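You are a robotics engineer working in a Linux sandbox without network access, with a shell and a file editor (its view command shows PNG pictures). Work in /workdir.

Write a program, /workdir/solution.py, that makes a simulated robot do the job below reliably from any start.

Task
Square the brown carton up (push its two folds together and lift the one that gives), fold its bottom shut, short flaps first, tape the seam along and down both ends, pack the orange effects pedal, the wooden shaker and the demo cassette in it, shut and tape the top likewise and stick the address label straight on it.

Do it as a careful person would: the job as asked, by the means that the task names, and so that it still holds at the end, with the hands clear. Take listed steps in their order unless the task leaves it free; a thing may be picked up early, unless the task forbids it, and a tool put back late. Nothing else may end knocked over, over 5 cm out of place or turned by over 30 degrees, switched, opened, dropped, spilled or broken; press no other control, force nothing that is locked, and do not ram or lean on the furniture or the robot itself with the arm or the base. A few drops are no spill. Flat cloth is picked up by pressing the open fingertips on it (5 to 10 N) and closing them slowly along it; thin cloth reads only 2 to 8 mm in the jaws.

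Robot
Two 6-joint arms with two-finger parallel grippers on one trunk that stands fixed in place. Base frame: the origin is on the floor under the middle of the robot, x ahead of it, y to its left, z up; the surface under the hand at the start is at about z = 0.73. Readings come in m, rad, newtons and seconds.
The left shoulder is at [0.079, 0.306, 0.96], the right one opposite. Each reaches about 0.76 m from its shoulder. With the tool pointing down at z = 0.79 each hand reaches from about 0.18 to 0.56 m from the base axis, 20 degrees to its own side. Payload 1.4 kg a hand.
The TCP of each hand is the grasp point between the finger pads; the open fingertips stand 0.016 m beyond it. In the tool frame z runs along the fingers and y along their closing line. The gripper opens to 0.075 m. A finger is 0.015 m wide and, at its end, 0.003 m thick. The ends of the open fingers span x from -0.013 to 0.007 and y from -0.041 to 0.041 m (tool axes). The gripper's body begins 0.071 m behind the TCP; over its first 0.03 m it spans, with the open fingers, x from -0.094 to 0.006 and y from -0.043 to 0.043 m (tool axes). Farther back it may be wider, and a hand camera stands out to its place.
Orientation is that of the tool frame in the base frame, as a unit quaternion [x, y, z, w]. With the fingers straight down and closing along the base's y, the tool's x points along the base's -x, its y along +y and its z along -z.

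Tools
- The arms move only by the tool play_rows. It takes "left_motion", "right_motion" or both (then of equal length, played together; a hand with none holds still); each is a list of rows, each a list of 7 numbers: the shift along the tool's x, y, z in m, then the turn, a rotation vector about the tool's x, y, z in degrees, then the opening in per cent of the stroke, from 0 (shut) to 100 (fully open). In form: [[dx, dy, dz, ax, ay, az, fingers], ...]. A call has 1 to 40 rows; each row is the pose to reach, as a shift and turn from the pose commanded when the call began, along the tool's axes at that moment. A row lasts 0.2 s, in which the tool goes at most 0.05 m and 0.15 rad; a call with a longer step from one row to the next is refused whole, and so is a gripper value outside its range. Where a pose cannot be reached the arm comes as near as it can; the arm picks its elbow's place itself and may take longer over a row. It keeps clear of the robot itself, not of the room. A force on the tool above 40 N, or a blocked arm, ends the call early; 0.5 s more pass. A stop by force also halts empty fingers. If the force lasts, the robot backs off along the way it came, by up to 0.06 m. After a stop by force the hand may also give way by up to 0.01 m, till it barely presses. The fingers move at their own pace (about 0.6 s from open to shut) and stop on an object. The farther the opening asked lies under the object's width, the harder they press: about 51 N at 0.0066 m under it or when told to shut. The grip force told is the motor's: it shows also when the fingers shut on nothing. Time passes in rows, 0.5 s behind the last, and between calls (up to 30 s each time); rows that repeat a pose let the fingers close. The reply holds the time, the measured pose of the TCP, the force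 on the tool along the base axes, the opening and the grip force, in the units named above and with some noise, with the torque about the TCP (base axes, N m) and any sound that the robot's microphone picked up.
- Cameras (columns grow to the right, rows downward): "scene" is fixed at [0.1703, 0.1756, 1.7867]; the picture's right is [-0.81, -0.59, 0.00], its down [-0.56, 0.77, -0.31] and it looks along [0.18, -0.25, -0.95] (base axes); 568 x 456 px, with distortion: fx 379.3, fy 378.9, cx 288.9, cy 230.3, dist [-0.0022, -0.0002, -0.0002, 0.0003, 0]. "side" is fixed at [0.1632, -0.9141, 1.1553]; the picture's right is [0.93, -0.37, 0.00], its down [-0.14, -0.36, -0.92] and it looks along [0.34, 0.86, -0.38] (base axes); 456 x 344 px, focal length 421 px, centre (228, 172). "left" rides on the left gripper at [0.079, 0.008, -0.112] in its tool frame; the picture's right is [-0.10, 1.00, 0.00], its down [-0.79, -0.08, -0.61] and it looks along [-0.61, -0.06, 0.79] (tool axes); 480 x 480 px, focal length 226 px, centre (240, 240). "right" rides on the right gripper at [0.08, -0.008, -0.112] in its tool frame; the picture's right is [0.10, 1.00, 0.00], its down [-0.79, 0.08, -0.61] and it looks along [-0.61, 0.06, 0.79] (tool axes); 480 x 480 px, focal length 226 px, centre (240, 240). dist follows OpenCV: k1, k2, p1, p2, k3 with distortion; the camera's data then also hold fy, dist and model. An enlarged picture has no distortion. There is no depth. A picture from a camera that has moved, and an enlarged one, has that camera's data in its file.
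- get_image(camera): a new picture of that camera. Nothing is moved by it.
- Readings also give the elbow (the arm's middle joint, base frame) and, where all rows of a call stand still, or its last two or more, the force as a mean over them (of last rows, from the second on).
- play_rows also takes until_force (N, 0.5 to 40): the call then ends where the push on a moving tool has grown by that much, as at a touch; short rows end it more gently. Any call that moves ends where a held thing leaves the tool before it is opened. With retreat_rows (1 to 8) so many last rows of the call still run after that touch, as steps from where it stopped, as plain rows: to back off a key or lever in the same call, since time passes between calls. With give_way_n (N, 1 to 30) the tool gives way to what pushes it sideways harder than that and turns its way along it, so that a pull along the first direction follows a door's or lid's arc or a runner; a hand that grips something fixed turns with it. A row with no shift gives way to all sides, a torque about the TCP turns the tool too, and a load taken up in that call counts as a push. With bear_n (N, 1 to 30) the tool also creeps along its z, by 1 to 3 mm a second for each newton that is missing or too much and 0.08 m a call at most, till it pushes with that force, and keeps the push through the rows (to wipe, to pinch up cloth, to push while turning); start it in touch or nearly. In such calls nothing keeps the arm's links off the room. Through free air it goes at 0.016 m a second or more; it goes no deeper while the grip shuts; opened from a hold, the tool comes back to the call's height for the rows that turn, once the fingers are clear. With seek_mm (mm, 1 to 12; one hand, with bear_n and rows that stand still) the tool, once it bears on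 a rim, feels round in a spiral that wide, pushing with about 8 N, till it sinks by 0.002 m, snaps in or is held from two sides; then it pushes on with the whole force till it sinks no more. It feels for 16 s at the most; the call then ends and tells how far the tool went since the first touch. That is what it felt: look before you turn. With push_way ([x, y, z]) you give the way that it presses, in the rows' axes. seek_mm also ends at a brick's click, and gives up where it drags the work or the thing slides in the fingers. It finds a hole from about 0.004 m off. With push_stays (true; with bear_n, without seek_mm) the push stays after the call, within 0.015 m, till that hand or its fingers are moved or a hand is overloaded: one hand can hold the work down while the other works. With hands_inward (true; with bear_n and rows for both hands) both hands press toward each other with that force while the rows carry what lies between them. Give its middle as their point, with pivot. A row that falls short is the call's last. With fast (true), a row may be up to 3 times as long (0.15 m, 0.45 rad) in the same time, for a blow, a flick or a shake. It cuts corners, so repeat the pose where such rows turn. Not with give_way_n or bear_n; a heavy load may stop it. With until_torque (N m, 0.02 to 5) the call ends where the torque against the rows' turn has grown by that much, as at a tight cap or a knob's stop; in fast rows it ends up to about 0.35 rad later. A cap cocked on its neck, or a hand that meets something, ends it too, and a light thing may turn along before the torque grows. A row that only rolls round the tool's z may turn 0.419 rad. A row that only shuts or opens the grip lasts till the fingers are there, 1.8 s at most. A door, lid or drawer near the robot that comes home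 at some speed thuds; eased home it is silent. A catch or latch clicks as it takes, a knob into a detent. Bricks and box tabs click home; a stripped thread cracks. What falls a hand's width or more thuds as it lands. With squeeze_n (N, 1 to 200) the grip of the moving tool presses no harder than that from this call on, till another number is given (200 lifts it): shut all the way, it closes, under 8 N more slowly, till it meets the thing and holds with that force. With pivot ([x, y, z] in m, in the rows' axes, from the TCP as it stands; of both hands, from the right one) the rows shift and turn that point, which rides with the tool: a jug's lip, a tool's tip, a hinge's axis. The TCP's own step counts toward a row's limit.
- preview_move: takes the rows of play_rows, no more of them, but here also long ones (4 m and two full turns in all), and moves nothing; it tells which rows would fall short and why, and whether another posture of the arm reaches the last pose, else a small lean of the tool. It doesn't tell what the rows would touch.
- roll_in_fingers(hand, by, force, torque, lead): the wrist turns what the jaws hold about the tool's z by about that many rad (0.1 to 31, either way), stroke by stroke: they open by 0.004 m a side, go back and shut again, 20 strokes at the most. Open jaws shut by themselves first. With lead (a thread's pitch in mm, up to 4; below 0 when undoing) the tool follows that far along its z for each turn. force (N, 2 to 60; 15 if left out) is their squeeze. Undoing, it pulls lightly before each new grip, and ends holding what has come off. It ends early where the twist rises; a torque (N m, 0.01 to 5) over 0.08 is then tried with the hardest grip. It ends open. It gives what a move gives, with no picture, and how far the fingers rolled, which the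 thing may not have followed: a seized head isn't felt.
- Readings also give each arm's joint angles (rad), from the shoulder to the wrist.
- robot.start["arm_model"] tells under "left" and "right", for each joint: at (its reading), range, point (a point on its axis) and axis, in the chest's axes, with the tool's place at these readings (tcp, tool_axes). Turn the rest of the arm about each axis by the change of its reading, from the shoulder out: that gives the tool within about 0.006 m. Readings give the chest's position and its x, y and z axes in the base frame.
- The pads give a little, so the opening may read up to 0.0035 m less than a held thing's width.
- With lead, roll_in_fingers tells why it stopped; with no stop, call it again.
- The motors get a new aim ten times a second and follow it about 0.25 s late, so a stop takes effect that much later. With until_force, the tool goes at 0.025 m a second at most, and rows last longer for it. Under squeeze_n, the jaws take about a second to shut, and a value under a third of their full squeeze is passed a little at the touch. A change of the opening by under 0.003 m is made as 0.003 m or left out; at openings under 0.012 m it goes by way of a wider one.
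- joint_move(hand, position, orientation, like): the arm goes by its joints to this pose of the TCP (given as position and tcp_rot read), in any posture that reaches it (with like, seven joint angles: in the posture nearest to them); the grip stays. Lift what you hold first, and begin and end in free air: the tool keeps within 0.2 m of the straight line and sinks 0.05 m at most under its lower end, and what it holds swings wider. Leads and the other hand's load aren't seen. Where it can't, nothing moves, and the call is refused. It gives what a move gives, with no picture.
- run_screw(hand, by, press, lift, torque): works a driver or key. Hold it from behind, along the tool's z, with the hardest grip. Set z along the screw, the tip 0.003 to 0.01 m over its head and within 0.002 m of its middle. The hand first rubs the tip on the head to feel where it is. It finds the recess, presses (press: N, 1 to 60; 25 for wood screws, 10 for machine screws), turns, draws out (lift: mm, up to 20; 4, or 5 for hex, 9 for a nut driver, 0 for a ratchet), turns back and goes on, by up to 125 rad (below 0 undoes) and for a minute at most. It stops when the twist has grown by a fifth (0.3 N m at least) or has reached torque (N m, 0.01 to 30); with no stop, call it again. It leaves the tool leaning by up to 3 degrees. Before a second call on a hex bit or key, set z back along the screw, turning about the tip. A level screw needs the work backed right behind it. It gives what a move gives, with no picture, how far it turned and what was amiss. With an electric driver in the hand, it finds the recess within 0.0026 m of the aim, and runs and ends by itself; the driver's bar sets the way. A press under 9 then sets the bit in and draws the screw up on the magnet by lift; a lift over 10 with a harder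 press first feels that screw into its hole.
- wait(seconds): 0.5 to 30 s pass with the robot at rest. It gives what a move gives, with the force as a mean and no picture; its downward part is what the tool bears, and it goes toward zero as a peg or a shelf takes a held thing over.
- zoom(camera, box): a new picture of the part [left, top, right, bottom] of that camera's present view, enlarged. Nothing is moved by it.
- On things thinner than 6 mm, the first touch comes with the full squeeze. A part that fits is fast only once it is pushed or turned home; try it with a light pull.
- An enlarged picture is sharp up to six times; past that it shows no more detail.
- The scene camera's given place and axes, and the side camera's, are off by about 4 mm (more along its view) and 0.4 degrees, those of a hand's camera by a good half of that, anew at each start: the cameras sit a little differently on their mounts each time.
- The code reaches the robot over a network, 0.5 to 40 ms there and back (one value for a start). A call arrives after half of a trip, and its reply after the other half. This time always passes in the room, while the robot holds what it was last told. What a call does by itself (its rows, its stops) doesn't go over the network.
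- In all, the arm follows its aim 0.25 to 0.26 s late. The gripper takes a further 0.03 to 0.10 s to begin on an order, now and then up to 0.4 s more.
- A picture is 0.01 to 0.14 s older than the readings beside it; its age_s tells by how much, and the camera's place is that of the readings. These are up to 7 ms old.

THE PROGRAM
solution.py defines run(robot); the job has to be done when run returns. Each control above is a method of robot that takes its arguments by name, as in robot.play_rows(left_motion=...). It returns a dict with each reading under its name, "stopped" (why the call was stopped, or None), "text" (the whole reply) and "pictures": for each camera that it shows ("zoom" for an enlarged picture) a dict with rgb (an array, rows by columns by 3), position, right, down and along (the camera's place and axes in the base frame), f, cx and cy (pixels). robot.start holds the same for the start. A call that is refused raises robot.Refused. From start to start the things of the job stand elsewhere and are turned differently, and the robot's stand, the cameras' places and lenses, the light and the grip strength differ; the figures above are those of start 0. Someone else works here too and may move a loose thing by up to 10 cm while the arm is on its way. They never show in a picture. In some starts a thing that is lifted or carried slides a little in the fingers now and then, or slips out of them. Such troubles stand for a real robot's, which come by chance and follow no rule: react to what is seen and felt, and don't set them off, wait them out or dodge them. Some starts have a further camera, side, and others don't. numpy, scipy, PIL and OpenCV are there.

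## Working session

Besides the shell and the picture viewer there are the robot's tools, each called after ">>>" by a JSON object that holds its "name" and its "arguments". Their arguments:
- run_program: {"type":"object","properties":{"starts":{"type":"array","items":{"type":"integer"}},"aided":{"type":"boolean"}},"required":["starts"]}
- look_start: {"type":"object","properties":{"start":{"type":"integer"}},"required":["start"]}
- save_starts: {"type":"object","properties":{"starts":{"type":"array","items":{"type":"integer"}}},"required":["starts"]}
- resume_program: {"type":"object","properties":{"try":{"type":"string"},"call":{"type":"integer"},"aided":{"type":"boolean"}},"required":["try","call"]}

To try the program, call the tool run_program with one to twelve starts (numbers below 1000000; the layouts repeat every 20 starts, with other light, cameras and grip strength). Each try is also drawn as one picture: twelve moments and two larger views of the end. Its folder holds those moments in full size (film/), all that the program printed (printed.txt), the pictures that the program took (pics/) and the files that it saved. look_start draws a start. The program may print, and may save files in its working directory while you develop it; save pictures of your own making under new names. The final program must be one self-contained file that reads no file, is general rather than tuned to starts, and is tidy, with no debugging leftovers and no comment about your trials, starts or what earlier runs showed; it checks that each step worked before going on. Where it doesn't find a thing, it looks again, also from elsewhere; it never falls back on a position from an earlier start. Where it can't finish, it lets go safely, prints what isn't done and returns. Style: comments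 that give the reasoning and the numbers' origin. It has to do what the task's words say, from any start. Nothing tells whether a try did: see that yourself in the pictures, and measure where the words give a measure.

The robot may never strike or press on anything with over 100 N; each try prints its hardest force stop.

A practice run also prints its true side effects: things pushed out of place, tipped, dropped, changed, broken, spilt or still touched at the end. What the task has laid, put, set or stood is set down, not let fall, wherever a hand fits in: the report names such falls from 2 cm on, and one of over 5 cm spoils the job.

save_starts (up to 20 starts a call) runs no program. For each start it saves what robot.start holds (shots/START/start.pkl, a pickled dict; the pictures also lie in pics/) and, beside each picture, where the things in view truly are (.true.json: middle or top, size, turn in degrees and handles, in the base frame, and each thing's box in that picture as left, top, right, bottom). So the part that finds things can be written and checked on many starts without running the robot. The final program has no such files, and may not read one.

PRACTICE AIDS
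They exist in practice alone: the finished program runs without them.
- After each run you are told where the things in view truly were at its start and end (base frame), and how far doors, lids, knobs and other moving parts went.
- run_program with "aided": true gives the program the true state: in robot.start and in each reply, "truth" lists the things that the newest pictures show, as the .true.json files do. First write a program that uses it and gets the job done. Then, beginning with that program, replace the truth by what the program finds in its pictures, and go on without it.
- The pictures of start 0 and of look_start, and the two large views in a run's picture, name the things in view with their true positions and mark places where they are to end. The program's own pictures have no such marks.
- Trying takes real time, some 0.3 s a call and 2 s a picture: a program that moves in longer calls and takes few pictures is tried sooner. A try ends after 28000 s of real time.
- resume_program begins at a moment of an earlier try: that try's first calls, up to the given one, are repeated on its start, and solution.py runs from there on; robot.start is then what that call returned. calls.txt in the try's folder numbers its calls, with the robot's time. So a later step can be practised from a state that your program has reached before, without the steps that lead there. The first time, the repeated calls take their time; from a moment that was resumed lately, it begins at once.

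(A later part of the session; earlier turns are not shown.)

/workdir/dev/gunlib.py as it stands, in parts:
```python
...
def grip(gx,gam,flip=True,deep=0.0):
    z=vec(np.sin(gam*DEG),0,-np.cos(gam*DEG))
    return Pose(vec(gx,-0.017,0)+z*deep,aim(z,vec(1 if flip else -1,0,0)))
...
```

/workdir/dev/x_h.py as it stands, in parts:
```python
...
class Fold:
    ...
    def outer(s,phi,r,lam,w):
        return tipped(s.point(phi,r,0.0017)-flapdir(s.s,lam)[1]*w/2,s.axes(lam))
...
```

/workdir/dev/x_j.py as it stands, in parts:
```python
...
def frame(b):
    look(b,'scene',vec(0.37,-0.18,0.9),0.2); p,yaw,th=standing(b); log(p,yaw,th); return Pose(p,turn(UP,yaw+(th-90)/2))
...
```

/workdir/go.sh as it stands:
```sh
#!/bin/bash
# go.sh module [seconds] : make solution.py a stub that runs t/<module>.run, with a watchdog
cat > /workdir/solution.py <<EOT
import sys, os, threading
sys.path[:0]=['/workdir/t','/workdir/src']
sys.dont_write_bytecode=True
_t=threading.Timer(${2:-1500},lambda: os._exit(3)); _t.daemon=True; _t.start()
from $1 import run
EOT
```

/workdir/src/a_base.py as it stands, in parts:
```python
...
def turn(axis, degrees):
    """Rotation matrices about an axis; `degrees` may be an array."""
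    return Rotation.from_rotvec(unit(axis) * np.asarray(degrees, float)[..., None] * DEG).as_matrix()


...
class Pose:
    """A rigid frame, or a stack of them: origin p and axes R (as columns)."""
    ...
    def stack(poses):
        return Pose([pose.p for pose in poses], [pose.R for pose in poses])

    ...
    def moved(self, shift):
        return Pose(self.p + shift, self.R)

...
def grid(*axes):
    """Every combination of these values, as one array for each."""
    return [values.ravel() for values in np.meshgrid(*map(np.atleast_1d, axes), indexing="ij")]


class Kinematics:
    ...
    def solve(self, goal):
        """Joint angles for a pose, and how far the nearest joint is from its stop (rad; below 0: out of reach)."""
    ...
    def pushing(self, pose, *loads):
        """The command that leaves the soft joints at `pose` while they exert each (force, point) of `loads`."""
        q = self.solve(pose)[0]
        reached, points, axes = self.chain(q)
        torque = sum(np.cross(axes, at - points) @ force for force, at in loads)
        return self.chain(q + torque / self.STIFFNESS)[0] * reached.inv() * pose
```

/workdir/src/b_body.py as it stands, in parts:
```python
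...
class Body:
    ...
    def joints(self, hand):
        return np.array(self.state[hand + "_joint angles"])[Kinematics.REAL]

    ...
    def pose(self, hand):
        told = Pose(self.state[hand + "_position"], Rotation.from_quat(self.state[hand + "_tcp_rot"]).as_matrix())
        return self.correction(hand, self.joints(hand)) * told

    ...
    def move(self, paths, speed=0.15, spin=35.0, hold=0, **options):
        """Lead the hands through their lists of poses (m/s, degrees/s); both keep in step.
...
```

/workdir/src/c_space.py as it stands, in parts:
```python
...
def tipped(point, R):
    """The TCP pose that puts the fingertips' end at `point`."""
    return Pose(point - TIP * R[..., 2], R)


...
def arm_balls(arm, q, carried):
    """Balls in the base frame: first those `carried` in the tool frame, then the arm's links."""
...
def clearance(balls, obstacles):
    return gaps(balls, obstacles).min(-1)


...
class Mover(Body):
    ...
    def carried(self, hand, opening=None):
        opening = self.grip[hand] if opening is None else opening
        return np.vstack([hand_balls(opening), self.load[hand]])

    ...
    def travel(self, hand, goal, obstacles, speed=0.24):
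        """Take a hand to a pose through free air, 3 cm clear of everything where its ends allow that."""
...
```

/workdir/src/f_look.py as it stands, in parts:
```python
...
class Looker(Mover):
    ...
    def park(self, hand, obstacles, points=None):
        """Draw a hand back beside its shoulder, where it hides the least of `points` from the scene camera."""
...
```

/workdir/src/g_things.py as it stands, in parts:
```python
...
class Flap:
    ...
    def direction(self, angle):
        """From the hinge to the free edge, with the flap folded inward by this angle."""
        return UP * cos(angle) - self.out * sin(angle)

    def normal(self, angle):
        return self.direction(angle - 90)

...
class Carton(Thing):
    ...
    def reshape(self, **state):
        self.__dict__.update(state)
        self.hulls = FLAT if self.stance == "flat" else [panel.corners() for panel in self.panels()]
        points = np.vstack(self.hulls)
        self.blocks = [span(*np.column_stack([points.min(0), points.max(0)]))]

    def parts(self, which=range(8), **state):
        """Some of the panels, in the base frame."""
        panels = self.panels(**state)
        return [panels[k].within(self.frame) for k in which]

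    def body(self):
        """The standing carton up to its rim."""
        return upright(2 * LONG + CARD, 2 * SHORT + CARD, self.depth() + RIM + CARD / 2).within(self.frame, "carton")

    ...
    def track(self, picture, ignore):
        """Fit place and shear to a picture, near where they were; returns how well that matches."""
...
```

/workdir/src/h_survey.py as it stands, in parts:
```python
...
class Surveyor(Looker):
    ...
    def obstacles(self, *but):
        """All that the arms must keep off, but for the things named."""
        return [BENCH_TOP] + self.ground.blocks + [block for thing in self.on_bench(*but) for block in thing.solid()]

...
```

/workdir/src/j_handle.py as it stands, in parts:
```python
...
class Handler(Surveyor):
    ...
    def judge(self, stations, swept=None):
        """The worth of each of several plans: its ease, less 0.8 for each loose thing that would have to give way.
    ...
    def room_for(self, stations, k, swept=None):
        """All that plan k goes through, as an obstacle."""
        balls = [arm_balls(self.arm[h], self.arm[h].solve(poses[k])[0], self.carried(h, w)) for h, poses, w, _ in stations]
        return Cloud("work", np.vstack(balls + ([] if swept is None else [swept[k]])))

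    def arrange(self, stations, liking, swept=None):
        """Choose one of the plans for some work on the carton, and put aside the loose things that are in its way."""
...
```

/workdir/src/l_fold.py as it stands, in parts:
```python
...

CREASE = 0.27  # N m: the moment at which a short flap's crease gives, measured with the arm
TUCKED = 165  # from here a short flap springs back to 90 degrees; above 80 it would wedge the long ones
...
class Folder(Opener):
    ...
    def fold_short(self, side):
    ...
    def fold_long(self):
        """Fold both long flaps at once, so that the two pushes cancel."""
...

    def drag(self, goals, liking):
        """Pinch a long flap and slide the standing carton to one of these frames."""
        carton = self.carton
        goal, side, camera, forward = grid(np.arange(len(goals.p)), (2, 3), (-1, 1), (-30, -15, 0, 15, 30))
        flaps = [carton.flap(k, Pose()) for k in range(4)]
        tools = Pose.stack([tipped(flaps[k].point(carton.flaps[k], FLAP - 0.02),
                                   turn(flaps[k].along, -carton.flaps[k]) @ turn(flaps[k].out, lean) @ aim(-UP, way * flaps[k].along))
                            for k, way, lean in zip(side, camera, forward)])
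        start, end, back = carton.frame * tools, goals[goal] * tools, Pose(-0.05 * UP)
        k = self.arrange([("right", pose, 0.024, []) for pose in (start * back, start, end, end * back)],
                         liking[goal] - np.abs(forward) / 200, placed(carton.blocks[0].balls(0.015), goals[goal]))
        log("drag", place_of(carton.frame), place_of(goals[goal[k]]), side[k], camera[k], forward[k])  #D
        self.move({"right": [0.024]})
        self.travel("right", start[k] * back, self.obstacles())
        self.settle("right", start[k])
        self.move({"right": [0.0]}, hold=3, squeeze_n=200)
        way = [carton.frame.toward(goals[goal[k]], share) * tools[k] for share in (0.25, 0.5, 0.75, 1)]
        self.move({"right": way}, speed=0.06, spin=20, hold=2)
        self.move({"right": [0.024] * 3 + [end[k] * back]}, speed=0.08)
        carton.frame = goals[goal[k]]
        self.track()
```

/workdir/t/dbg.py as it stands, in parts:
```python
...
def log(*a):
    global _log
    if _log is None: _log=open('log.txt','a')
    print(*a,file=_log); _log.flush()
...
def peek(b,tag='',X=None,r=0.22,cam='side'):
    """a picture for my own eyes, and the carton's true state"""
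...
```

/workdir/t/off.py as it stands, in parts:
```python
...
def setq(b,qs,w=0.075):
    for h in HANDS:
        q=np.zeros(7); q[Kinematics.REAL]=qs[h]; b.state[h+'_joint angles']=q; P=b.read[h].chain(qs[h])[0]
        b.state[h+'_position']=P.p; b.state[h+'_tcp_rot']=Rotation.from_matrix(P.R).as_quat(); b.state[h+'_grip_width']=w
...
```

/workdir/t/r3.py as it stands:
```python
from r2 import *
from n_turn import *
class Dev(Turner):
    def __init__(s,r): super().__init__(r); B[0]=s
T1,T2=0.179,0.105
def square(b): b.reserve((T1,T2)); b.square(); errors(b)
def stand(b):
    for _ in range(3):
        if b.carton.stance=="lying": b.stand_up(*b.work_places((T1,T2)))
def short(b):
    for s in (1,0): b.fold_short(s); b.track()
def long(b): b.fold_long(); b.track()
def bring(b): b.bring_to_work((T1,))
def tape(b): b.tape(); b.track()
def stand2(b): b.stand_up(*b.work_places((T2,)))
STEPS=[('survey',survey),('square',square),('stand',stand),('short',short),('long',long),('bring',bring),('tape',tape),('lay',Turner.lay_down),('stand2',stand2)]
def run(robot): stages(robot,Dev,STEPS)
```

```bash
cd /workdir; cat src/k_open.py; sed -n 1,110p src/f_look.py; cat t/r2.py t/off.py
```

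```text
from j_handle import *

OVERFOLD = 137  # the corners give up to 135 degrees, and from there spring back to about 85


class Opener(Handler):
    """Squares the carton up and stands it on end."""

    def square(self):
        """Open the flat carton to a tube; a harder squeeze is tried if it stays flat."""
        for squeeze in (16, 16, 20, 20, 24):
            self.track()
            if self.spread(squeeze):
                self.track("flat")
                if self.carton.stance == "lying":
                    return
        raise Failed("the carton does not open")

    def spread(self, squeeze):
        """Push the two folds together, lift the right one and swing it over. False if the carton stays flat."""
        carton = self.carton
        # A plan: where along the folds (on the walls: a fingertip would wedge in the slots between the flaps), and how far the tube is slid before it is swung over, so that its left wall
        # has room to swing out and its mouth lies clear of the robot.
        at, slide, ahead = grid((-0.022, 0.004, 0.03), (0.0, 0.03, 0.06, 0.09), (-0.04, 0.0, 0.04, 0.08))
        home, away, u = carton.frame, carton.frame * Pose(xyz(slide, ahead, 0)), carton.frame.R[:, 0]

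        # A hand's style: its lean outward (1 is 45 degrees), its lean forward, and its camera's side.
        def pusher(frame, at, style, out=0.0, up=0.0):
            return frame * by_tip(xyz(-0.108 - out, at, up), xyz(style[0], style[1], -1), xyz(0, style[2], 0))

        def lifter(frame, at, style, angle, out=0.0, up=0.0):
            slope = style[0] + (0.7 - style[0]) * min(angle / 60, 1)
            return frame * by_tip(xyz(0.105 + out + 0.15 * cos(angle), at, up + 0.15 * sin(angle)),
                                  xyz(-slope, style[1], -1), xyz(0, style[2], 0))

        def stations(hand, k, style):
            if hand == "left":
                poses = [pusher(home, at[k], style, 0.006, 0.003), pusher(away[k], at[k], style, 0, 0.01)]
            else:
                poses = [lifter(home, at[k], style, 0, 0.015, 0.004)] + [lifter(away[k], at[k], style, a) for a in (90, OVERFOLD)]
            return [(hand, pose, 0.006, []) for pose in poses]

        styles = np.array(grid((1.0, 0.7), (-0.5, -0.1, 0.3, 0.6, 0.9, 1.3), (-1, 1)))
        fancy = -(1 - styles[0]) - 0.3 * np.abs(styles[1] - 0.45) - 0.15 * (styles[2] > 0)
        chosen = {h: self.styles_for(lambda k, i: stations(h, k, styles[:, i]), len(at), fancy) for h in HANDS}
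        lying = copy.copy(carton)
        lying.stance = "lying"
        tube = np.vstack([panel.balls(0.012) for shear in (100, OVERFOLD) for panel in lying.panels(shear)[::4]]
                         + [panel.balls(0.012) for panel in lying.panels(80)[1::4]])
        k = self.arrange([station for h in HANDS for station in stations(h, slice(None), styles[:, chosen[h]])],
                         fancy[chosen["left"]] + fancy[chosen["right"]] - 5 * np.abs(at - 0.004) - 1.5 * np.hypot(slide, ahead)
                         + 15 * np.minimum(away(0, -RIM - FLAP, 0)[:, 0] - 0.22, 0)
                         + 15 * np.minimum(self.ground.depth(away.p) - 0.09, 0), placed(tube, away))
        log("spread", at[k], styles[:, chosen["left"][k]], styles[:, chosen["right"][k]], slide[k], ahead[k])  #D
        away = away[k]

        def left(frame, *offsets):
            return pusher(frame, at[k], styles[:, chosen["left"][k]], *offsets)

        def right(frame, *offsets):
            return lifter(frame, at[k], styles[:, chosen["right"][k]], *offsets)

        def touch_down(hand, pose, outward):
            """Land beside a fold, and close to it: a leaning fingertip that is slid along the bench digs in."""
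            for _ in range(3):
                self.settle(hand, pose.moved(0.014 * UP))
                height = self.land(hand, pose)
                if height < 0.004:
                    break
                pose = pose.moved(0.006 * outward)
            log("landed", hand, round(height, 4), np.round(home.inv()(self.tip(hand)), 3))  #D
            return height

        # The right fingers stand 6 mm apart: the lower is a skid, the upper seats in the groove between the layers.
        self.move({"left": [0.0], "right": [0.006]})
        self.travel("left", left(home, 0.003, 0.04), self.obstacles())
        self.travel("right", right(home, 0, 0.01, 0.04), self.obstacles())
        if not self.confirm("right", carton):
            return False
        low = 0.003 + touch_down("left", left(home, 0.003, 0.003), -u)
        skid = 0.004 + touch_down("right", right(home, 0, 0.01, 0.004), u)

        def push(force, angle, pose, down=0.0, frame=home, rise=0.0):
            way = u * cos(0.42 * angle) + UP * sin(0.42 * angle)  # from the one fingertip to the other
            hold_down = 0.0 if rise else 0.5 + 0.2 * force
            self.move({"left": self.pressing("left", left(frame, 0, low + rise), force * u - hold_down * UP),
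                       "right": self.pressing("right", pose.moved(rise * UP), -force * way - down * UP)},
                      speed=0.04, spin=15, hold=2)
            log(now(self), "push", force, angle, np.round(home.inv()(self.tip("left")), 3), np.round(home.inv()(self.tip("right")), 3))  #D
            return np.linalg.norm(self.tip("left") - self.tip("right"))

        push(4, 0, right(home, 0, 0.003, skid), 0.5)
        flat = push(10, 0, right(home, 0, 0.003, skid), 1)
        push(squeeze - 3, 0, right(home, 0, 0.003, skid + 0.008), -0.5)
        for angle, share in ((8, 1), (15, 1), (25, 0.8), (40, 0.6)):
            apart = push(share * squeeze, angle, right(home, angle, 0, skid - 0.003))
        peek(self, "40") #D
        # Open to 40 degrees, the folds are 21 mm nearer. Else it has only been tilted, or a finger has slid over its fold.
        if not 0.01 < flat - apart < 0.035 or self.tip("left")[2] > BENCH + 0.015:
            push(5, 20, right(home, 20, 0, skid))
            push(0, 0, right(home, 0, 0.003, skid + 0.005))
            self.glide({"left": left(home, 0.03, 0.05), "right": right(home, 0, 0.03, 0.05)})
            return False
        for angle, force in ((60, 6), (80, 4.5), (92, 4)):
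            push(force, angle, right(home, angle, 0, skid - 0.003))
        if slide[k] or ahead[k]:
            for frame in (home, away):
                push(4, 92, right(frame, 92), 0, frame, 0.006)
        push(2.5, 102, right(away, 102), 5, away)
        peek(self, "104") #D

        def swing(angle, down, sideways=0.0):
            self.move({"right": self.pressing("right", right(away, angle, 0.002, 0.003), -sideways * u - down * UP)}, speed=0.04, hold=2)
            log(now(self), "push", down, angle, np.round(away.inv()(self.tip("right")), 3), np.round(self.force("right") @ home.R, 1))  #D

        # Past the upright and pressed down at its top edge, the tube stays put without the left hand.
        swing(106, 7, 1.5)
        carton.frame = away
        carton.reshape(stance="lying", shear=OVERFOLD)
        self.glide({"left": [left(away, 0.017, 0.02), left(away, 0.06, 0.1)]})
        self.park("left", self.obstacles(carton), carton.solid()[0].corners())
        for angle, down in ((115, 7), (127, 5), (OVERFOLD, 5)):
            swing(angle, down, 0.3)
        peek(self, "over") #D
        for angle, down in ((120, 1), (105, 0), (88, 0)):
            swing(angle, down)
        self.move({"right": self.cmd["right"].moved(0.05 * u + 0.05 * UP)}, speed=0.05)
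        carton.reshape(shear=85)
        return True

    def stand_up(self, goals, liking):
        """Pinch the upper flap of the lying carton and lift, so that it swings up; set it down at one of `goals`."""
        carton = self.carton
        length, height, bite = carton.depth() + RIM + FLAP, 2 * SHORT * sin(carton.shear) + CARD, 0.024
        # The carton swings about the far edge of its lower wall, which slides on the bench from `start` to `end`.
        start = carton.frame * Pose((0, carton.depth(), 0))
        edge = Pose((2 * SHORT * cos(carton.shear), -length, height - CARD / 2))  # of the upper flap, from there
        shell = np.vstack([block.balls(0.015) for block in carton.blocks]) - (0, carton.depth(), 0, 0)
        # A plan: the goal; the camera's side; the tool's lean along the flap, its place on the flap, and how far
        # short of upright the carton is let go (from 31 degrees short it rocks onto its end).
        goal, side, sway, along, short = grid(np.arange(len(goals.p)), (-1, 1), (-20, 0, 20), (-0.03, 0.0), (0, 7, 14))
        end = (goals * Pose((-SHORT * cos(carton.shear), -height / 2, 0)))[goal]
        axes = turn(vec(0, 1, 0), sway) @ aim(-UP, xyz(side, 0, 0))

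        def sliding(share):
            return flat_pose(*(start.p + share * (end.p - start.p))[:, :2].T,
                             place_of(start)[2] + share * wrap(bearing(end.R[..., 0]) - place_of(start)[2]))

        def tilted(tilt, share):
            return sliding(share) * Pose(R=turn(vec(1, 0, 0), -tilt))

        def pinch(tilt, share, lean, back=0.0):
            """The tool, leaning forward, with the flap's edge between its pads."""
            point = (tilted(tilt, share) * edge)(xyz(along, 0, 0)[:, None])[:, 0]
            return tipped(point, sliding(share).R @ turn(vec(1, 0, 0), lean) @ axes) * Pose((bite - back) * UP)

        stages = [(10, 0.08, 45), (20, 0.2, 45), (32, 0.35, 45), (45, 0.54, 45), (60, 0.75, 30), (74, 0.9, 16), (90 - short, 1, short)]
        poses = [pinch(0, 0, 45, 0.05), pinch(0, 0, 45)] + [pinch(*stage) for stage in stages]
        poses += [pinch(90, 1, short), pinch(90, 1, short, 0.04)]
        swept = np.concatenate([placed(shell, tilted(*stage[:2])) for stage in stages[1::2] + [(90, 1)]], 1)
        k = self.arrange([("right", pose, 0.04, []) for pose in poses[:2] + poses[4::2]],
                         liking[goal] - np.abs(sway) / 100 - 5 * np.abs(along) - short / 70, swept)
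        log("stand", place_of(goals[goal[k]]), side[k], sway[k], along[k], short[k])  #D
        poses = [pose[k] for pose in poses]
        # Coming at 45 degrees, the upper finger takes the flap's face while the lower one passes under its edge.
        raised = bite / 2 * unit(start.R[:, 1] + UP)
        self.move({"right": [bite + 0.016]})
        self.travel("right", poses[0].moved(raised), self.obstacles())
        self.settle("right", poses[1].moved(raised))
        self.move({"right": [0.0]}, hold=6, squeeze_n=10)
        self.move({"right": poses[2:6]}, speed=0.08, spin=25)
        self.move({"right": poses[6:-2]}, speed=0.08, spin=25, squeeze_n=200, hold=1)
        self.move({"right": [0.03] * 3 + poses[-2:]}, speed=0.06)
        carton.frame = goals[goal[k]]
        carton.reshape(stance="standing")
        self.track("lying")
from e_sizes import *

EDGES = [(i, j) for i in range(8) for j in range(i) if np.abs(CUBE[i] - CUBE[j]).sum() == 2]


def sample(image, pixels):
    return ndimage.map_coordinates(image, pixels.T[::-1], order=1, mode="nearest")


def outline(view, boxes):
    """Points, 6 mm apart, on those edges of the boxes that make up their outline in this view."""
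    points = np.vstack([np.linspace(box[i], box[j], int(np.linalg.norm(box[i] - box[j]) / 0.006) + 2)[1:-1]
                        for box in boxes for i, j in EDGES])
    pixels = view.pixel(points)
    seen = ((pixels > 3) & (pixels < view.size - 4)).all(1)
    inside = cv2.erode(silhouette(view, boxes, 2), np.ones((3, 3), np.uint8))
    column, row = (2 * pixels[seen] + 0.5).round().astype(int).T
    return points[seen][inside[row, column] == 0]


def border_map(picture):
    """Each pixel's signed distance from the border between card and bench, and where that means something."""
    card, bench = (ndimage.binary_opening(picture.evidence(name) > 0) for name in ("card", "bench"))
    distance = ndimage.distance_transform_edt(~card) - ndimage.distance_transform_edt(~bench)
    known = ndimage.binary_erosion(ndimage.binary_closing(card | bench, iterations=2), iterations=3)
    return cv2.GaussianBlur(distance, (0, 0), 0.8), known.astype(float)


class Looker(Mover):
    """A body with eyes: takes pictures, gets out of their way and calibrates itself."""

    def __init__(self, robot):
        super().__init__(robot)
        self.lens = {camera: robot.start["pictures"][camera] for camera in self.mounts}
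        self.first = {h: self.joints(h) for h in HANDS}
        self.tints = {}

    def expected(self, camera):
        """The view that a camera has just now (with an old picture in it)."""
        view = View(self.lens[camera], self.mounts[camera])
        if camera in HANDS:
            view.pose = self.pose(camera) * self.mounts[camera] * CAMERA[camera]
        return view

    def shoot(self, camera, points=None):
        """A camera's picture as it comes; with `points`, of the part that holds them, enlarged."""
        if points is None:
            return self.call("get_image", camera=camera)["pictures"][camera]
        view = self.expected(camera)
        pixels = np.clip(view.pixel(points), 20, view.size - 20)
        box = np.r_[pixels.min(0) - 20, pixels.max(0) + 20]
        return self.call("zoom", camera=camera, box=box.tolist())["pictures"]["zoom"]

    def develop(self, camera, data):
        """A picture that was taken with the arms where they are now, ready for use."""
        view = self.view(camera, data)
        hulls = [block.corners() for block in self.trunk[:1]]
        for h in HANDS:
            parts = robot_hulls(self.arm[h], self.joints(h), self.width(h))
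            hulls += parts[:3] if h == camera else parts
        ahead = [hull[(hull - view.pose.p) @ view.pose.R[:, 2] > 0.01] for hull in hulls]
        if camera not in self.tints:
            self.tints[camera] = bench_tint(view.rgb)
        return Picture(view, self.tints[camera], silhouette(view, [hull for hull in ahead if len(hull)]))

    def look(self, camera="scene", points=None):
        return self.develop(camera, self.shoot(camera, points))

    def sight_lines(self, points):
        """The scene camera's lines of sight to these points, as an obstacle."""
        eye = self.expected("scene").pose.p
        along = np.arange(0, 0.62, 0.03)[:, None, None]
        return Cloud("view", sized((points + along * unit(eye - points)).reshape(-1, 3), 0.01))

    def park(self, hand, obstacles, points=None):
        """Draw a hand back beside its shoulder, where it hides the least of `points` from the scene camera."""
        arm, side = self.arm[hand], 1 if hand == "left" else -1
        poses = Pose.stack([by_tip(arm.base + r * heading(side * azimuth) + rise * UP,
                                   sin(lean) * heading(side * azimuth) - cos(lean) * UP, -heading(side * (azimuth + roll)))
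                            for r, lean in ((0.17, 20), (0.22, 25), (0.27, 45), (0.33, 60)) for rise in (0.02, 0.07)
                            for azimuth in (0, 20, 40, 60, 80) for roll in (-45, 0, 45)])
        q = arm.solve(poses)[0]
        score = np.minimum(self.ease(hand, poses, list(obstacles) + [self.other(hand)]), 0.8)
        score -= 0.03 * np.linalg.norm(q - self.joints(hand), axis=1)
        if points is not None:
            score += 10 * np.minimum(clearance(arm_balls(arm, q, self.carried(hand)), [self.sight_lines(points)]), 0.02)
        self.travel(hand, poses[int(score.argmax())], obstacles)

    def clear_view(self, points, obstacles, hands=HANDS):
        """Park the hands that stand between the scene camera and these points."""
        for h in hands:
            if clearance(arm_balls(self.arm[h], self.joints(h), self.carried(h)), [self.sight_lines(points)]) < 0.01:
                self.park(h, obstacles, points)

    def viewpoints(self, hand, point, obstacles, count):
        """Poses that show a point to the hand's camera, with the joints' angles as unlike as can be."""
        axes = orientations(80)
        camera = Pose(R=axes) * CAMERA[hand]
        # The fingers cover the lower part of the picture, so the point goes a little above its middle.
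        line = unit(camera.R[..., 2] - 0.3 * camera.R[..., 1])
        poses = Pose(np.vstack([point - far * line - camera.p for far in (0.25, 0.33)]), np.vstack([axes, axes]))
        poses = poses[np.tile(camera.R[:, 2, 2], 2) < -0.5]
        ease = self.ease(hand, poses, list(obstacles) + [self.other(hand)], (), 0.0)
        poses = poses[ease >= min(0.6, np.sort(ease)[-count])]
        q = self.arm[hand].solve(poses)[0]
        chosen = [0]
        for _ in range(count):
            unlike = np.linalg.norm((q[:, None] - q[chosen]) * vec(2, 1, 1, 1, 1, 0.7), axis=-1).min(1)
            chosen.append(int(unlike.argmax()))
        return [poses[i] for i in sorted(chosen[1:], key=lambda i: q[i, 5])]
from dbg import *
from k_open import *
import g_things
_tr=Carton.track
def tr(self,picture,ignore):
    if self is not B[0].carton: return _tr(self,picture,ignore)
    m=_tr(self,picture,ignore); b=B[0]
    log(now(b),'track',round(m,2),np.round(place_of(self.frame),3),round(self.shear),np.round(self.flaps),'| true',carton_truth(b),terr(b))
    k=f'trk{b.robot._n+OFF[0]:03d}'; keep(k,(picture.view,b.tints['scene'],picture.hidden,ignore,copy.copy(self),b.state.get('truth'))); save(k,drawn(picture.view,self.shape()))
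    return m
def terr(b):
    t=[t for t in b.state.get('truth') or [] if t['name']=='brown carton']
    if not t or b.carton.stance=='flat': return ''
    d=min((b.carton.parts([k])[0].frame.p-t[0]['centre'] for k in (2,3)),key=np.linalg.norm)
    return f"err {np.round(d*1000)} {wrap(bearing(b.carton.frame.R[:,0])-t[0]['yaw'],180):.1f}"
Carton.track=tr
B=[None]
class Dev(Opener):
    def __init__(s,r): super().__init__(r); B[0]=s
def survey(b): b.survey(); errors(b)
def stand(b):
    x=min(0.44,b.carton.frame.p[0]+0.03); b.stand_up(flat_pose(x,-0.2,-80))
def run(robot): stages(robot,Dev,[('survey',survey),('square',Opener.square),('stand',stand)])
import sys, pickle, json, glob, time, os
sys.path.insert(0,'/workdir/src'); sys.dont_write_bytecode=True
from f_look import *
from PIL import Image
np.set_printoptions(precision=4,suppress=True,linewidth=200)
class Fake:
    def __init__(s,n): s.start=n if isinstance(n,dict) else pickle.load(open(f'/workdir/shots/{n}/start.pkl','rb'))
def things(n):
    T={}
    for f in glob.glob(f'/workdir/shots/{n%20}/pics/*.true.json'):
        for t in json.load(open(f))['things']: T[t['name']]=t
    return T
def setq(b,qs,w=0.075):
    for h in HANDS:
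        q=np.zeros(7); q[Kinematics.REAL]=qs[h]; b.state[h+'_joint angles']=q; P=b.read[h].chain(qs[h])[0]
        b.state[h+'_position']=P.p; b.state[h+'_tcp_rot']=Rotation.from_matrix(P.R).as_quat(); b.state[h+'_grip_width']=w
def drawn(view,hulls,im=None,col=(255,0,255)):
    im=view.rgb.copy() if im is None else im
    for h in hulls: cv2.polylines(im,[cv2.convexHull((view.pixel(h)*16).round().astype(np.int32))],True,col,1,cv2.LINE_AA,4)
    return im
def sheet(ims,cols,w,name='a'):
    ims=[cv2.resize(i,(w,int(w*i.shape[0]/i.shape[1])),interpolation=cv2.INTER_AREA) for i in ims]
    rows=[]
    for k in range(0,len(ims),cols):
        r=ims[k:k+cols]; H=max(i.shape[0] for i in r)
        rows.append(np.hstack([np.pad(i,((0,H-i.shape[0]),(0,0),(0,0))) for i in r]+[np.zeros((H,w,3),np.uint8)]*(cols-len(r))))
    Image.fromarray(np.vstack(rows)).save(f'/workdir/v/{name}.png')
```

```bash
cd /workdir; cat src/d_sight.py; cat runs/071_start5/log.txt | cut -c1-200 | tail -60
```

```text
from c_space import *

# Colours as (log R/G, log B/G) less those of the green bench top, which takes out each camera's cast.
TINTS = {"bench": (0, 0), "grey": (0.2, 0.12), "card": (0.41, -0.18), "wood": (0.54, -0.33), "tape": (0.66, -0.76),
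         "orange": (0.87, -1.25), "red": (1.25, -0.03), "blue": (-0.5, 0.28), "yellow": (0.33, -0.58)}
COLD = ("bench", "grey", "blue")


def log_colour(rgb):
    logs = np.log(cv2.GaussianBlur(rgb.astype(np.float32), (0, 0), 0.8) + 4)
    return logs[..., [0, 2]] - logs[..., 1:2], logs[..., 1]


def bench_tint(rgb):
    """The bench's colour in a picture of bench and card: where both of them are frequent."""
    tint = log_colour(rgb)[0].reshape(-1, 2)
    bins = np.arange(-0.5, 0.11, 0.01)
    counts = [ndimage.gaussian_filter(np.histogram2d(*(tint - TINTS[name]).T, bins=[bins, bins])[0], 2)
              for name in ("bench", "card")]
    return bins[list(np.unravel_index((counts[0] * counts[1]).argmax(), counts[0].shape))] + 0.005


def silhouette(view, hulls, scale=1):
    """The picture's mask of a union of convex bodies."""
    mask = np.zeros((scale * view.size[::-1]).astype(int), np.uint8)
    pixels = np.clip(((view.pixel(np.concatenate(hulls)) + 0.5) * scale - 0.5) * 16, -1e5, 1e5).round().astype(np.int32)
    first = 0
    for hull in hulls:
        cv2.fillConvexPoly(mask, cv2.convexHull(pixels[first:first + len(hull)]), 1, shift=4)
        first += len(hull)
    return mask


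def robot_hulls(arm, q, opening):
    """An arm as convex bodies with 4 mm to spare: two fingers, the gripper's parts, the links."""
    own = hand_balls(opening)
    balls, finger = arm_balls(arm, q, own), np.arange(48)
    parts = [finger[own[finger, 1] < 0], finger[own[finger, 1] > 0], np.r_[48:60], np.r_[60:63], np.r_[63:68],
             np.r_[68:75], np.r_[68, 75, 76], np.r_[62, 74, 77, 78]]
    rays = unit(np.vstack([CUBE, np.eye(3), -np.eye(3)]))
    return [(balls[part, None, :3] + (1.1 * balls[part, None, 3:] + 0.004) * rays).reshape(-1, 3) for part in parts]


class Picture:
    """A view with its colours sorted out. `hidden` marks what the robot itself covers."""

    def __init__(self, view, bench, hidden):
        self.view, self.hidden = view, hidden > 0
        tint, self.light = log_colour(view.rgb)
        self.far = {name: np.linalg.norm(tint - bench - colour, axis=-1) for name, colour in TINTS.items()}
        bench = self.light[self.far["bench"] < 0.1]
        self.light -= np.median(bench if len(bench) else self.light)
        # Under a grey level of 12 the colour is noise; from 30 on it is sound.
        # What is grey and darker than the bench may be a part of the robot, and so tells nothing.
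        murky = (self.far["grey"] < 0.17) & (self.light < -0.3)
        self.trust = np.clip((view.rgb[..., 1] - 12.0) / 18, 0, 1) * ~self.hidden * ~murky

    def evidence(self, *names):
        """From 1 where a pixel has one of these colours to -1 where it has another; 0 where it can't be told."""
        if names == ("white",):
            # Paper is 0.45 to 0.8 lighter than the bench in log terms; other grey things here are darker than it.
            return np.minimum(self.evidence("grey"), np.clip((self.light - 0.1) * 5, -1, 1)) * ~self.hidden
        own = np.min([self.far[name] for name in names], 0)
        other = np.min([far for name, far in self.far.items() if name not in names], 0)
        evidence = np.clip(2 * (other - own) / (other + own), -1, 1) * self.trust
        if names[0] not in COLD:
            # Shade and sheen turn one warm colour into another, so those speak only weakly against each other.
            evidence[(evidence < 0) & (other < np.min([self.far[name] for name in COLD], 0))] *= 0.15
        return evidence.astype(np.float32)


def covered(view, evidence, hulls):
    return float(np.vdot(evidence, silhouette(view, hulls).astype(np.float32)))


def best_fit(score, start, steps, rounds=3):
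    """The parameters near `start` with the highest score; `steps` are their likely errors."""
    x, steps = np.array(start, float), np.array(steps, float)
    for size in 0.35 ** np.arange(rounds):
        simplex = np.vstack([0 * x, np.eye(len(x))]) - 1 / (len(x) + 1)
        simplex[0] = 0
        found = optimize.minimize(lambda d: -score(x + d * steps * size), 0 * x, method="Nelder-Mead",
                                  options=dict(initial_simplex=simplex, xatol=0.06, fatol=1e9, maxfev=60 * len(x)))
        x = x + found.x * steps * size
    return x


def agreement(view, evidence, hulls):
    """How well a shape matches, from 0 to 1: it has the colour inside its outline and lacks it just outside.

    A shape with less than half of its outline in sight matches the less for it.
    """
    inside = silhouette(view, hulls)
    width = int(np.clip(np.sqrt(inside.sum()) / 15, 1, 8))
    near, far = (cv2.dilate(inside, np.ones((2 * k + 1,) * 2, np.uint8)) for k in (1, 1 + width))
    inner, outer = evidence[inside > 0], evidence[far > near]
    whole = cv2.convexHull(view.pixel(np.concatenate(hulls)).astype(np.float32))
    share = np.count_nonzero(outer) / (cv2.arcLength(whole, True) * width + 1)
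    within, without = (np.maximum(part, 0).sum() / (np.abs(part).sum() + 1) for part in (inner, outer))
    return float(within - without) * min(1.0, share / 0.5)


def blobs(mask, least):
    """The pixels (column, row) of each patch of at least so many, the largest first."""
    count, labels, stats, _ = cv2.connectedComponentsWithStats(mask.astype(np.uint8))
    order = sorted(range(1, count), key=lambda i: -stats[i, cv2.CC_STAT_AREA])
    return [np.argwhere(labels == i)[:, ::-1] for i in order if stats[i, cv2.CC_STAT_AREA] >= least]
arrange 12 1.0 1.6 [1.0, 1.0, 1.0, 1.0]
drag [  0.385   -0.1948 -65.2938] [  0.42  -0.22 -66.  ] 3 -1 0
[232 t=363] track 0.89 [  0.385  -0.195 -65.47 ] 89 [90. 90. 50. 50.] | true th=88 bbf=13 fbf=45 lbf=88 rbf=86 [0.315, -0.226, 0.856] -65 90 err [-1. -0.  1.] -0.5
[235 t=365] track 0.89 [  0.385  -0.195 -65.299] 89 [90. 90. 50. 50.] | true th=88 bbf=13 fbf=45 rbf=86 [0.315, -0.226, 0.856] -65 90 err [-0. -0.  1.] -0.3
places [  0.385  -0.195 -65.299] [-0.07 -0.07]
places [  0.42  -0.22 -66.  ] [1.22 0.97]
arrange 12 1.0 1.6 [1.0, 1.0, 1.0, 1.0]
drag [  0.3847  -0.195  -65.2992] [  0.42  -0.22 -66.  ] 3 -1 0
[245 t=386] track 0.89 [  0.385  -0.195 -65.484] 89 [90. 90. 50. 50.] | true th=88 bbf=13 fbf=45 lbf=88 rbf=86 [0.315, -0.226, 0.856] -65 90 err [-0. -0.  1.] -0.5
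[248 t=387] track 0.89 [  0.385  -0.195 -65.312] 89 [90. 90. 50. 50.] | true th=88 bbf=13 fbf=45 rbf=86 [0.315, -0.226, 0.856] -65 90 err [-1.  0.  1.] -0.3
MARK bring call 249 t=389 real 59
arrange 0 0.14 0.57 [1.0, 1.0, 1.0, 0.14, 1.0, 1.0, 0.98]
shift tape gun right 4.96 [ 0.5227 -0.4676  9.287 ] [ 0.52 -0.48 45.  ]
confirm tape gun 0.84 [ 5.9 -3.4 -0.3]
confirm tape gun 0.98 [ 3.7 -2.7 -0.9]
holder 1.0
[282 t=448] peek held [-0.0515 -0.0122  0.1726] [-0.8  2.6 20.5] th=88 bbf=13 fbf=46 lbf=92 rbf=86 [0.34, -0.203, 0.856] -71 90
[283 t=450] roll [-140.  -55.  -10.    0.    0.] [-140.    0.  -53.] [ 0.  1. -0.]
[284 t=452] roll [-120.  -55.  -10.    2.    0.] [-115.   -2.  -54.] [1. 0. 0.]
[285 t=454] roll [-116.  -55.  -10.    4.    0.] [-110.   -3.  -54.] [ 5. -1.  1.]
[286 t=456] roll [-110.  -12.  -10.    4.    0.] [-110.   -2.  -16.] [ 3. -0. -0.]
[287 t=457] roll [-110.   -9.  -10.    4.    0.] [-110.   -3.  -14.] [ 4. -1. -0.]
[288 t=458] roll [-110.   -6.  -10.    4.    0.] [-110.   -3.  -10.] [ 4. -0.  0.]
[289 t=459] roll [-110.   -3.  -10.    4.    0.] [-110.   -2.   -7.] [ 4. -1. -1.]
[290 t=460] roll [-110.   -0.  -10.    4.    0.] [-110.   -2.   -5.] [ 5. -0.  0.]
[291 t=460] roll [-107.    3.  -10.    4.    0.] [-61. -11.  10.] [1. 0. 0.]
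[292 t=463] roll [-51.  10.  -5.   2.   3.] [-51.  -6.   2.] [2. 1. 1.]
[293 t=464] roll [-41.  10.  -5.   2.   5.] [-50.  -5.   1.] [3. 1. 3.]
[294 t=466] roll [-30.  10.  -5.   2.   5.] [-49.  -4.  -0.] [4. 1. 2.]
[295 t=466] peek first end th=92 bbf=13 fbf=44 lbf=93 rbf=100 [0.338, -0.204, 0.856] -71 90
[299 t=478] roll [20. -6. 15.  1.  6.] [ 34. -48. -50.] [ 1. -1.  1.]
[300 t=481] roll [50. -6. 35.  1.  6.] [ 66. -20. -40.] [-0. -0.  1.]
[301 t=484] roll [70. -6. 55.  1.  6.] [ 98.   4. -39.] [ 1. -1. -0.]
[302 t=488] roll [85. -6. 78.  1.  6.] [107.  14. -44.] [1. 0. 1.]
[303 t=488] peek top th=88 bbf=13 fbf=-20 lbf=87 rbf=88 ftf=-2 [0.305, 0.269, 0.921] -2 112
anchor [0.7] [-0.06    0.04    0.1792]
[306 t=495] peek anchor [-0.0345  0.0517  0.2239] [ 1.5 -1.2 23.5] th=88 bbf=13 fbf=17 lbf=87 rbf=86 ftf=3 [0.399, -0.178, 0.856] -96 90
[307 t=497] roll [113. -42.  78.   2.   4.] [134.  13. -69.] [-1.  1. -0.]
[308 t=498] roll [134. -66.  78.  -2.   0.] [121.  -8. -57.] [ 1. -0. -0.]
[309 t=501] roll [121. -84.  64.  -4.   1.] [ 91. -17. -72.] [ 0. -0.  0.]
[310 t=502] roll [ 121. -116.   50.   -4.    1.] [  79.  -20. -104.] [-1.  1. -0.]
[311 t=502] peek second end th=88 bbf=13 fbf=17 lbf=87 rbf=86 ftf=3 [0.399, -0.178, 0.856] -96 90
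[312 t=505] roll [  79. -104.   42.   -3.    0.] [  64.  -11. -103.] [-4. -2. -0.]
[313 t=507] roll [  79. -104.   33.   -3.    0.] [  50.  -17. -105.] [-2. -2.  1.]
[314 t=510] roll [ 114. -104.   45.    0.    0.] [ 113.   -0. -105.] [ 0. -0. -0.]
[315 t=510] peek cut th=88 bbf=13 fbf=14 lbf=87 rbf=86 ftf=-6 [0.411, -0.18, 0.856] -96 90
[325 t=533] track 0.14 [  0.385  -0.195 -65.312] 89 [90. 90. 90. 90.] | true th=88 bbf=13 fbf=-16 lbf=87 rbf=86 [0.259, 0.34, 0.921] -30 85 err [ 196. -504.  -64.] -35.3
[329 t=539] track 0.14 [  0.385  -0.195 -65.312] 89 [90. 90. 90. 90.] | true th=88 bbf=13 fbf=-25 lbf=87 rbf=86 [0.27, 0.401, 0.934] -10 90 err [ 185. -565.  -78.] -55.3
Traceback (most recent call last):
  File "/workdir/t/dbg.py", line 79, in stages
    try: s(b)
         ~^^^
  File "/workdir/t/r3.py", line 14, in tape
    def tape(b): b.tape(); b.track()
                           ~~~~~~~^^
  File "/workdir/src/h_survey.py", line 102, in track
    raise Failed("the carton does not lie or stand as it should")
a_base.Failed: the carton does not lie or stand as it should

[330 t=539] peek failed th=88 bbf=13 fbf=-25 lbf=87 rbf=86 [0.27, 0.401, 0.934] -10 90
```

```bash
cd /workdir
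python3 - <<'P'
import re
s=open('src/l_fold.py').read()
a=s.index('CREASE = '); b=s.index('    def drag(')
new='''CREASE = (0.27, 0.27, 0.39, 0.39)  # N m: the moment at which each flap's crease gives, measured with the arm
TUCKED = 165  # from here a short flap springs back to 90 degrees; above 80 it would wedge the long ones
LONG_REST = 50  # where a long flap springs back to from the level


def ploughing(flap, side, camera, forward, along):
    """The stages (angle, tool, opening, force, where that acts) of folding a flap with one hand.

    A sideways push would slide the light carton away. So the hand comes from over the carton, and the slope of a finger
    ploughs the flap's edge inward with a force that points mostly down; later the fingertip presses on its face.
    A short flap has to go far past the level: there the other finger backs the wall, and the jaws squeeze the two.
    """
    upright = turn(flap.out, forward) @ aim(-UP, np.multiply.outer(camera, flap.along))
    shift, crease, stages = np.multiply.outer(along, flap.along), CREASE[side], []
    wide = 0.062 * (side < 2)
    # The edge crosses the finger 24 mm behind its tip; a finger that leans along the edge is thicker there.
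    thick = np.interp(0.024 / cos(forward), (0.024, 0.052), (0.007, 0.02))

    def add(angle, tip, lean, opening, force, at):
        tool = tipped(tip + shift + flap.normal(lean) * opening / 2, turn(flap.along, -lean) @ upright)
        stages.append((angle, tool, opening, force, at + shift))

    for angle, lean in zip((0, 12, 25, 40, 55), (55,) * 5 if wide else (55, 55, 55, 52, 45)):
        edge, force = flap.point(angle, FLAP, CARD / 2), crease / (FLAP * sin(angle + 10)) if angle else 1.0
        add(angle, edge - 0.024 * flap.direction(lean) + np.multiply.outer(thick, flap.normal(lean)), lean, wide,
            -force * flap.direction(-10), edge)
    for angle, lean, slant in ((72, 42, 8), (87, 22, 2), (100, 3, -3)) if wide else ((68, 30, 8), (80, 20, 4), (93, 15, 0)):
        point = flap.point(angle, 0.048, 0.003)
        add(angle, point, lean, wide, -crease / 0.048 * flap.direction(-slant), point)
    for angle in np.linspace(118, TUCKED, 4 if wide else 0):
        point = flap.point(angle, np.interp(angle, (100, 165), (0.048, 0.038)), CARD / 2)
        opening = (flap.hinge - point) @ flap.out + np.interp(angle, (100, 135), (0.014, 0.002))
        add(angle, point, 0, opening, -(crease / 0.043 * sin(angle) + 1) * UP, point)
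    return stages


class Folder(Opener):
    """Folds the flaps of the standing carton."""

    def fold(self, side):
        """Fold one flap in, with the hand that has the more room for it."""
        carton, flap = self.carton, self.carton.flap(side)
        if side < 2:
            styles = grid((-1, 1), np.arange(-30, 31, 10), (-0.04, -0.025, -0.01, 0.01, 0.025, 0.04))
            others = carton.parts([k for k in range(4, 8) if k != 4 + side])
        else:
            styles = grid((-1, 1), np.arange(-60, 61, 10), np.arange(-0.06, 0.061, 0.02))
            others = carton.parts([9 - side]) + [carton.body()]
        stages = ploughing(flap, side, *styles)
        liking = -2 * np.abs(styles[2]) - np.abs(styles[1]) / 200
        stations = {h: [(h, stages[i][1], stages[i][2], others) for i in (0, 3, 4, 5, 7, -1)] for h in HANDS}
        hand = max(HANDS, key=lambda h: (self.judge(stations[h])[0] + liking).max())
        k = self.arrange(stations[hand], liking)
        log("fold", side, hand, [s[k] for s in styles])  #D
        stages = ploughing(flap, side, *(values[k] for values in styles))
        _, first, opening, _, _ = stages[0]
        self.make_way(hand, self.room_for(stations[hand], k))
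        self.move({hand: [opening]}, squeeze_n=200)
        self.travel(hand, first.moved(0.04 * UP + 0.01 * flap.out), self.obstacles())
        for angle, tool, opening, force, at in stages:
            self.grip[hand] = opening
            self.move({hand: self.arm[hand].pushing(tool, (force, at))}, speed=0.06, spin=25, hold=1 + 2 * (angle == stages[-1][0]))
            if side > 1 or angle in (55, TUCKED): peek(self, f"fold {angle} {np.round(1000 * (self.pose(hand).p - tool.p) @ carton.frame.R)} {self.force(hand) @ carton.frame.R // 0.1 / 10}")  #D
        for _, tool, opening, _, _ in stages[10:6:-1] if side < 2 else stages[6:3:-1]:
            self.grip[hand] = opening
            self.move({hand: tool}, speed=0.06)
        self.move({hand: self.cmd[hand].moved(0.1 * UP if side < 2 else 0.04 * flap.normal(50))}, speed=0.1)
        carton.flaps[side] = 90 if side < 2 else LONG_REST
        carton.reshape()

    def make_way(self, hand, room):
        """Park the other hand if it is near the room that this one needs."""
        other = HANDS[hand == "left"]
        if clearance(arm_balls(self.arm[other], self.joints(other), self.carried(other)), [room]) < 0.06:
            self.park(other, self.obstacles() + [room])

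'''
s=s[:a]+new+s[b:]
open('src/l_fold.py','w').write(s)
s=open('t/r3.py').read()
s=s.replace("b.fold_short(s)","b.fold(s)").replace("def long(b): b.fold_long(); b.track()","def long(b):\n    for s in (3,2): b.fold(s); b.track()")
open('t/r3.py','w').write(s)
P
cat > t/r4.py <<'E'
from r3 import *
def run(robot): stages(robot,Dev,STEPS[:5])
E
cat > t/ckl.py <<'E'
from off import *
import builtins, types
builtins.log=print; builtins.peek=lambda *a,**k:None; builtins.now=lambda b:''
def load(run,name,cls):
    d=glob.glob(f'/workdir/runs/{run}*')[0]
    k=[l.split() for l in open(d+'/marks.txt') if l.split()[0]==name][-1][2]
    d,start,_,_=pickle.load(open(f'/workdir/ck/{k}.pkl','rb'))
    b=cls(types.SimpleNamespace(start=start)); b.__dict__.update(d)
    def play(rows,options):
        for h in rows[-1]: b.cmd[h],b.grip[h]=rows[-1][h]
        setq(b,{h:b.arm[h].solve(b.cmd[h])[0] for h in HANDS})
        for h in HANDS: b.state[h+'_grip_width']=b.grip[h] if h not in b.held else 0.022
        m=min(b.arm[h].solve(Pose.stack([r[h][0] for r in rows]))[1].min() for h in rows[0])
        if m<0: print('   !! out of reach',list(rows[0]),round(m,2))
    b.play=play; b.wait=lambda *a:None; b.track=lambda *a:None; b.confirm=lambda *a:True; b.find=lambda *a:None
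    return b
E
cat > t/p7.py <<'E'
from ckl import *
from n_turn import *
for r in ('071_start5','069_start9'):
    b=load(r,'short',Turner)
    for s in (3,2): t=time.time(); b.fold(s); print(time.time()-t)
E
cd t; timeout 200 python3 p7.py; cd ..; ./go.sh r4 600
```

```text
arrange 150 0.43 1.14 [1.0, 0.86, 0.43, 0.91, 0.93, 0.93]
fold 3 right [np.int64(1), np.int64(20), np.float64(1.3877787807814457e-17)]
1.0698347091674805
arrange 70 0.29 1.03 [1.0, 0.73, 0.31, 0.29, 0.35, 0.35]
fold 2 left [np.int64(-1), np.int64(40), np.float64(-0.06)]
1.1157009601593018
arrange 31 0.44 1.15 [1.0, 0.88, 0.44, 0.92, 0.93, 0.93]
fold 3 right [np.int64(-1), np.int64(-20), np.float64(1.3877787807814457e-17)]
1.0611376762390137
arrange 84 0.3 1.04 [1.0, 1.0, 0.67, 0.3, 0.37, 0.37]
fold 2 left [np.int64(-1), np.int64(60), np.float64(-0.06)]
1.1568002700805664
```

>>> {"name": "resume_program", "arguments": {"try": "071_start5", "call": 163, "aided": true}}

```text
start 5: the program ran to its end; ended at 299 s after 49 calls; force stops 0; side effects: none; picture: runs/072_start5/film.png
truly, at the start (base frame, m): brown carton middle [0.475, -0.085, 0.732], turned -90.0 degrees; orange effects pedal middle [0.336, 0.144, 0.749], turned 178.0 degrees; brown carton inside top [0.43, -0.085, 0.808], turned -90.0 degrees; wooden shaker middle [0.465, 0.149, 0.748], turned -112.0 degrees; demo cassette middle [0.665, -0.16, 0.765], turned -88.0 degrees; address label middle [0.6, 0.155, 0.805], turned -90.0 degrees; woofer middle [0.415, 0.465, 0.759], turned -90.0 degrees; brass thumb nut middle [0.395, 0.563, 0.737], turned -90.0 degrees; brown carton front bottom flap middle [0.386, -0.085, 0.732], turned to 0.0 degrees (shut 90.0, open 0.0); brown carton left bottom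 flap middle [0.39, -0.055, 0.738], turned to 0.0 degrees (shut 90.0, open 0.0); brown carton back bottom flap middle [0.386, -0.235, 0.741], turned to 0.0 degrees (shut 90.0, open 0.0); woofer ring middle [0.415, 0.345, 0.735], turned -90.0 degrees; brown carton right bottom flap middle [0.39, -0.265, 0.734], turned to -0.0 degrees (shut 90.0, open 0.0); brown carton left wall middle [0.475, -0.055, 0.738], turned to 2.0 degrees (shut 90.0, open 0.0); brown carton back wall middle [0.475, -0.235, 0.741], turned to 178.0 degrees (shut 90.0, open 0.0); brown carton right wall middle [0.475, -0.265, 0.734], turned to 2.0 degrees (shut 90.0, open 0.0)
truly, at the end (base frame, m): brown carton middle [0.391, -0.19, 0.856], turned -81.0 degrees; orange effects pedal middle [0.336, 0.144, 0.749], turned 178.0 degrees; brown carton inside top [0.467, -0.178, 0.901], turned -81.0 degrees; wooden shaker middle [0.465, 0.149, 0.748], turned -112.0 degrees; demo cassette middle [0.665, -0.16, 0.765], turned -88.0 degrees; address label middle [0.6, 0.155, 0.805], turned -90.0 degrees; brown carton front bottom flap middle [0.411, -0.187, 0.94], turned to 31.3 degrees (shut 90.0, open 0.0); brown carton right bottom flap middle [0.478, -0.246, 0.906], turned to 86.5 degrees (shut 90.0, open 0.0); brown carton right wall middle [0.484, -0.283, 0.856], turned to 90.1 degrees (shut 90.0, open 0.0); brown carton back bottom flap middle [0.516, -0.17, 0.933], turned to 46.7 degrees (shut 90.0, open 0.0); brown carton left bottom flap middle [0.457, -0.11, 0.905], turned to 86.9 degrees (shut 90.0, open 0.0); brown carton front top flap middle [0.39, -0.19, 0.768], turned to -1.5 degrees (shut 90.0, open 0.0); woofer ring middle [0.415, 0.345, 0.735], turned -90.0 degrees; brown carton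 right top flap middle [0.484, -0.283, 0.772], turned to 0.0 degrees (shut 90.0, open 0.0); brown carton back wall middle [0.543, -0.165, 0.856], turned to 89.9 degrees (shut 90.0, open 0.0); brown carton left wall middle [0.451, -0.072, 0.856], turned to 90.1 degrees (shut 90.0, open 0.0)
truly, parts that move: brown carton front bottom flap turns from 90 (shut) to 0 (open) degrees: 0 at the start, 0 to 59.7 on the way, 31.3 at the end; brown carton left bottom flap turns from 90 (shut) to 0 (open) degrees: 0 at the start, 0 to 162.1 on the way, 86.9 at the end; brown carton back bottom flap turns from 90 (shut) to 0 (open) degrees: 0 at the start, -6.9 to 90.3 on the way, 46.7 at the end; brown carton right bottom flap turns from 90 (shut) to 0 (open) degrees: -0 at the start, -0 to 160.2 on the way, 86.5 at the end; brown carton left wall turns from 90 (shut) to 0 (open) degrees: 2 at the start, 2 to 135 on the way, 90.1 at the end; brown carton back wall turns from 90 (shut) to 0 (open) degrees: 178 at the start, 45 to 178 on the way, 89.9 at the end; brown carton right wall turns from 90 (shut) to 0 (open) degrees: 2 at the start, 2 to 135 on the way, 90.1 at the end; brown carton left top flap turns from 90 (shut) to 0 (open) degrees: 0 at the start, 0 to 0 on the way, -0 at the end
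```

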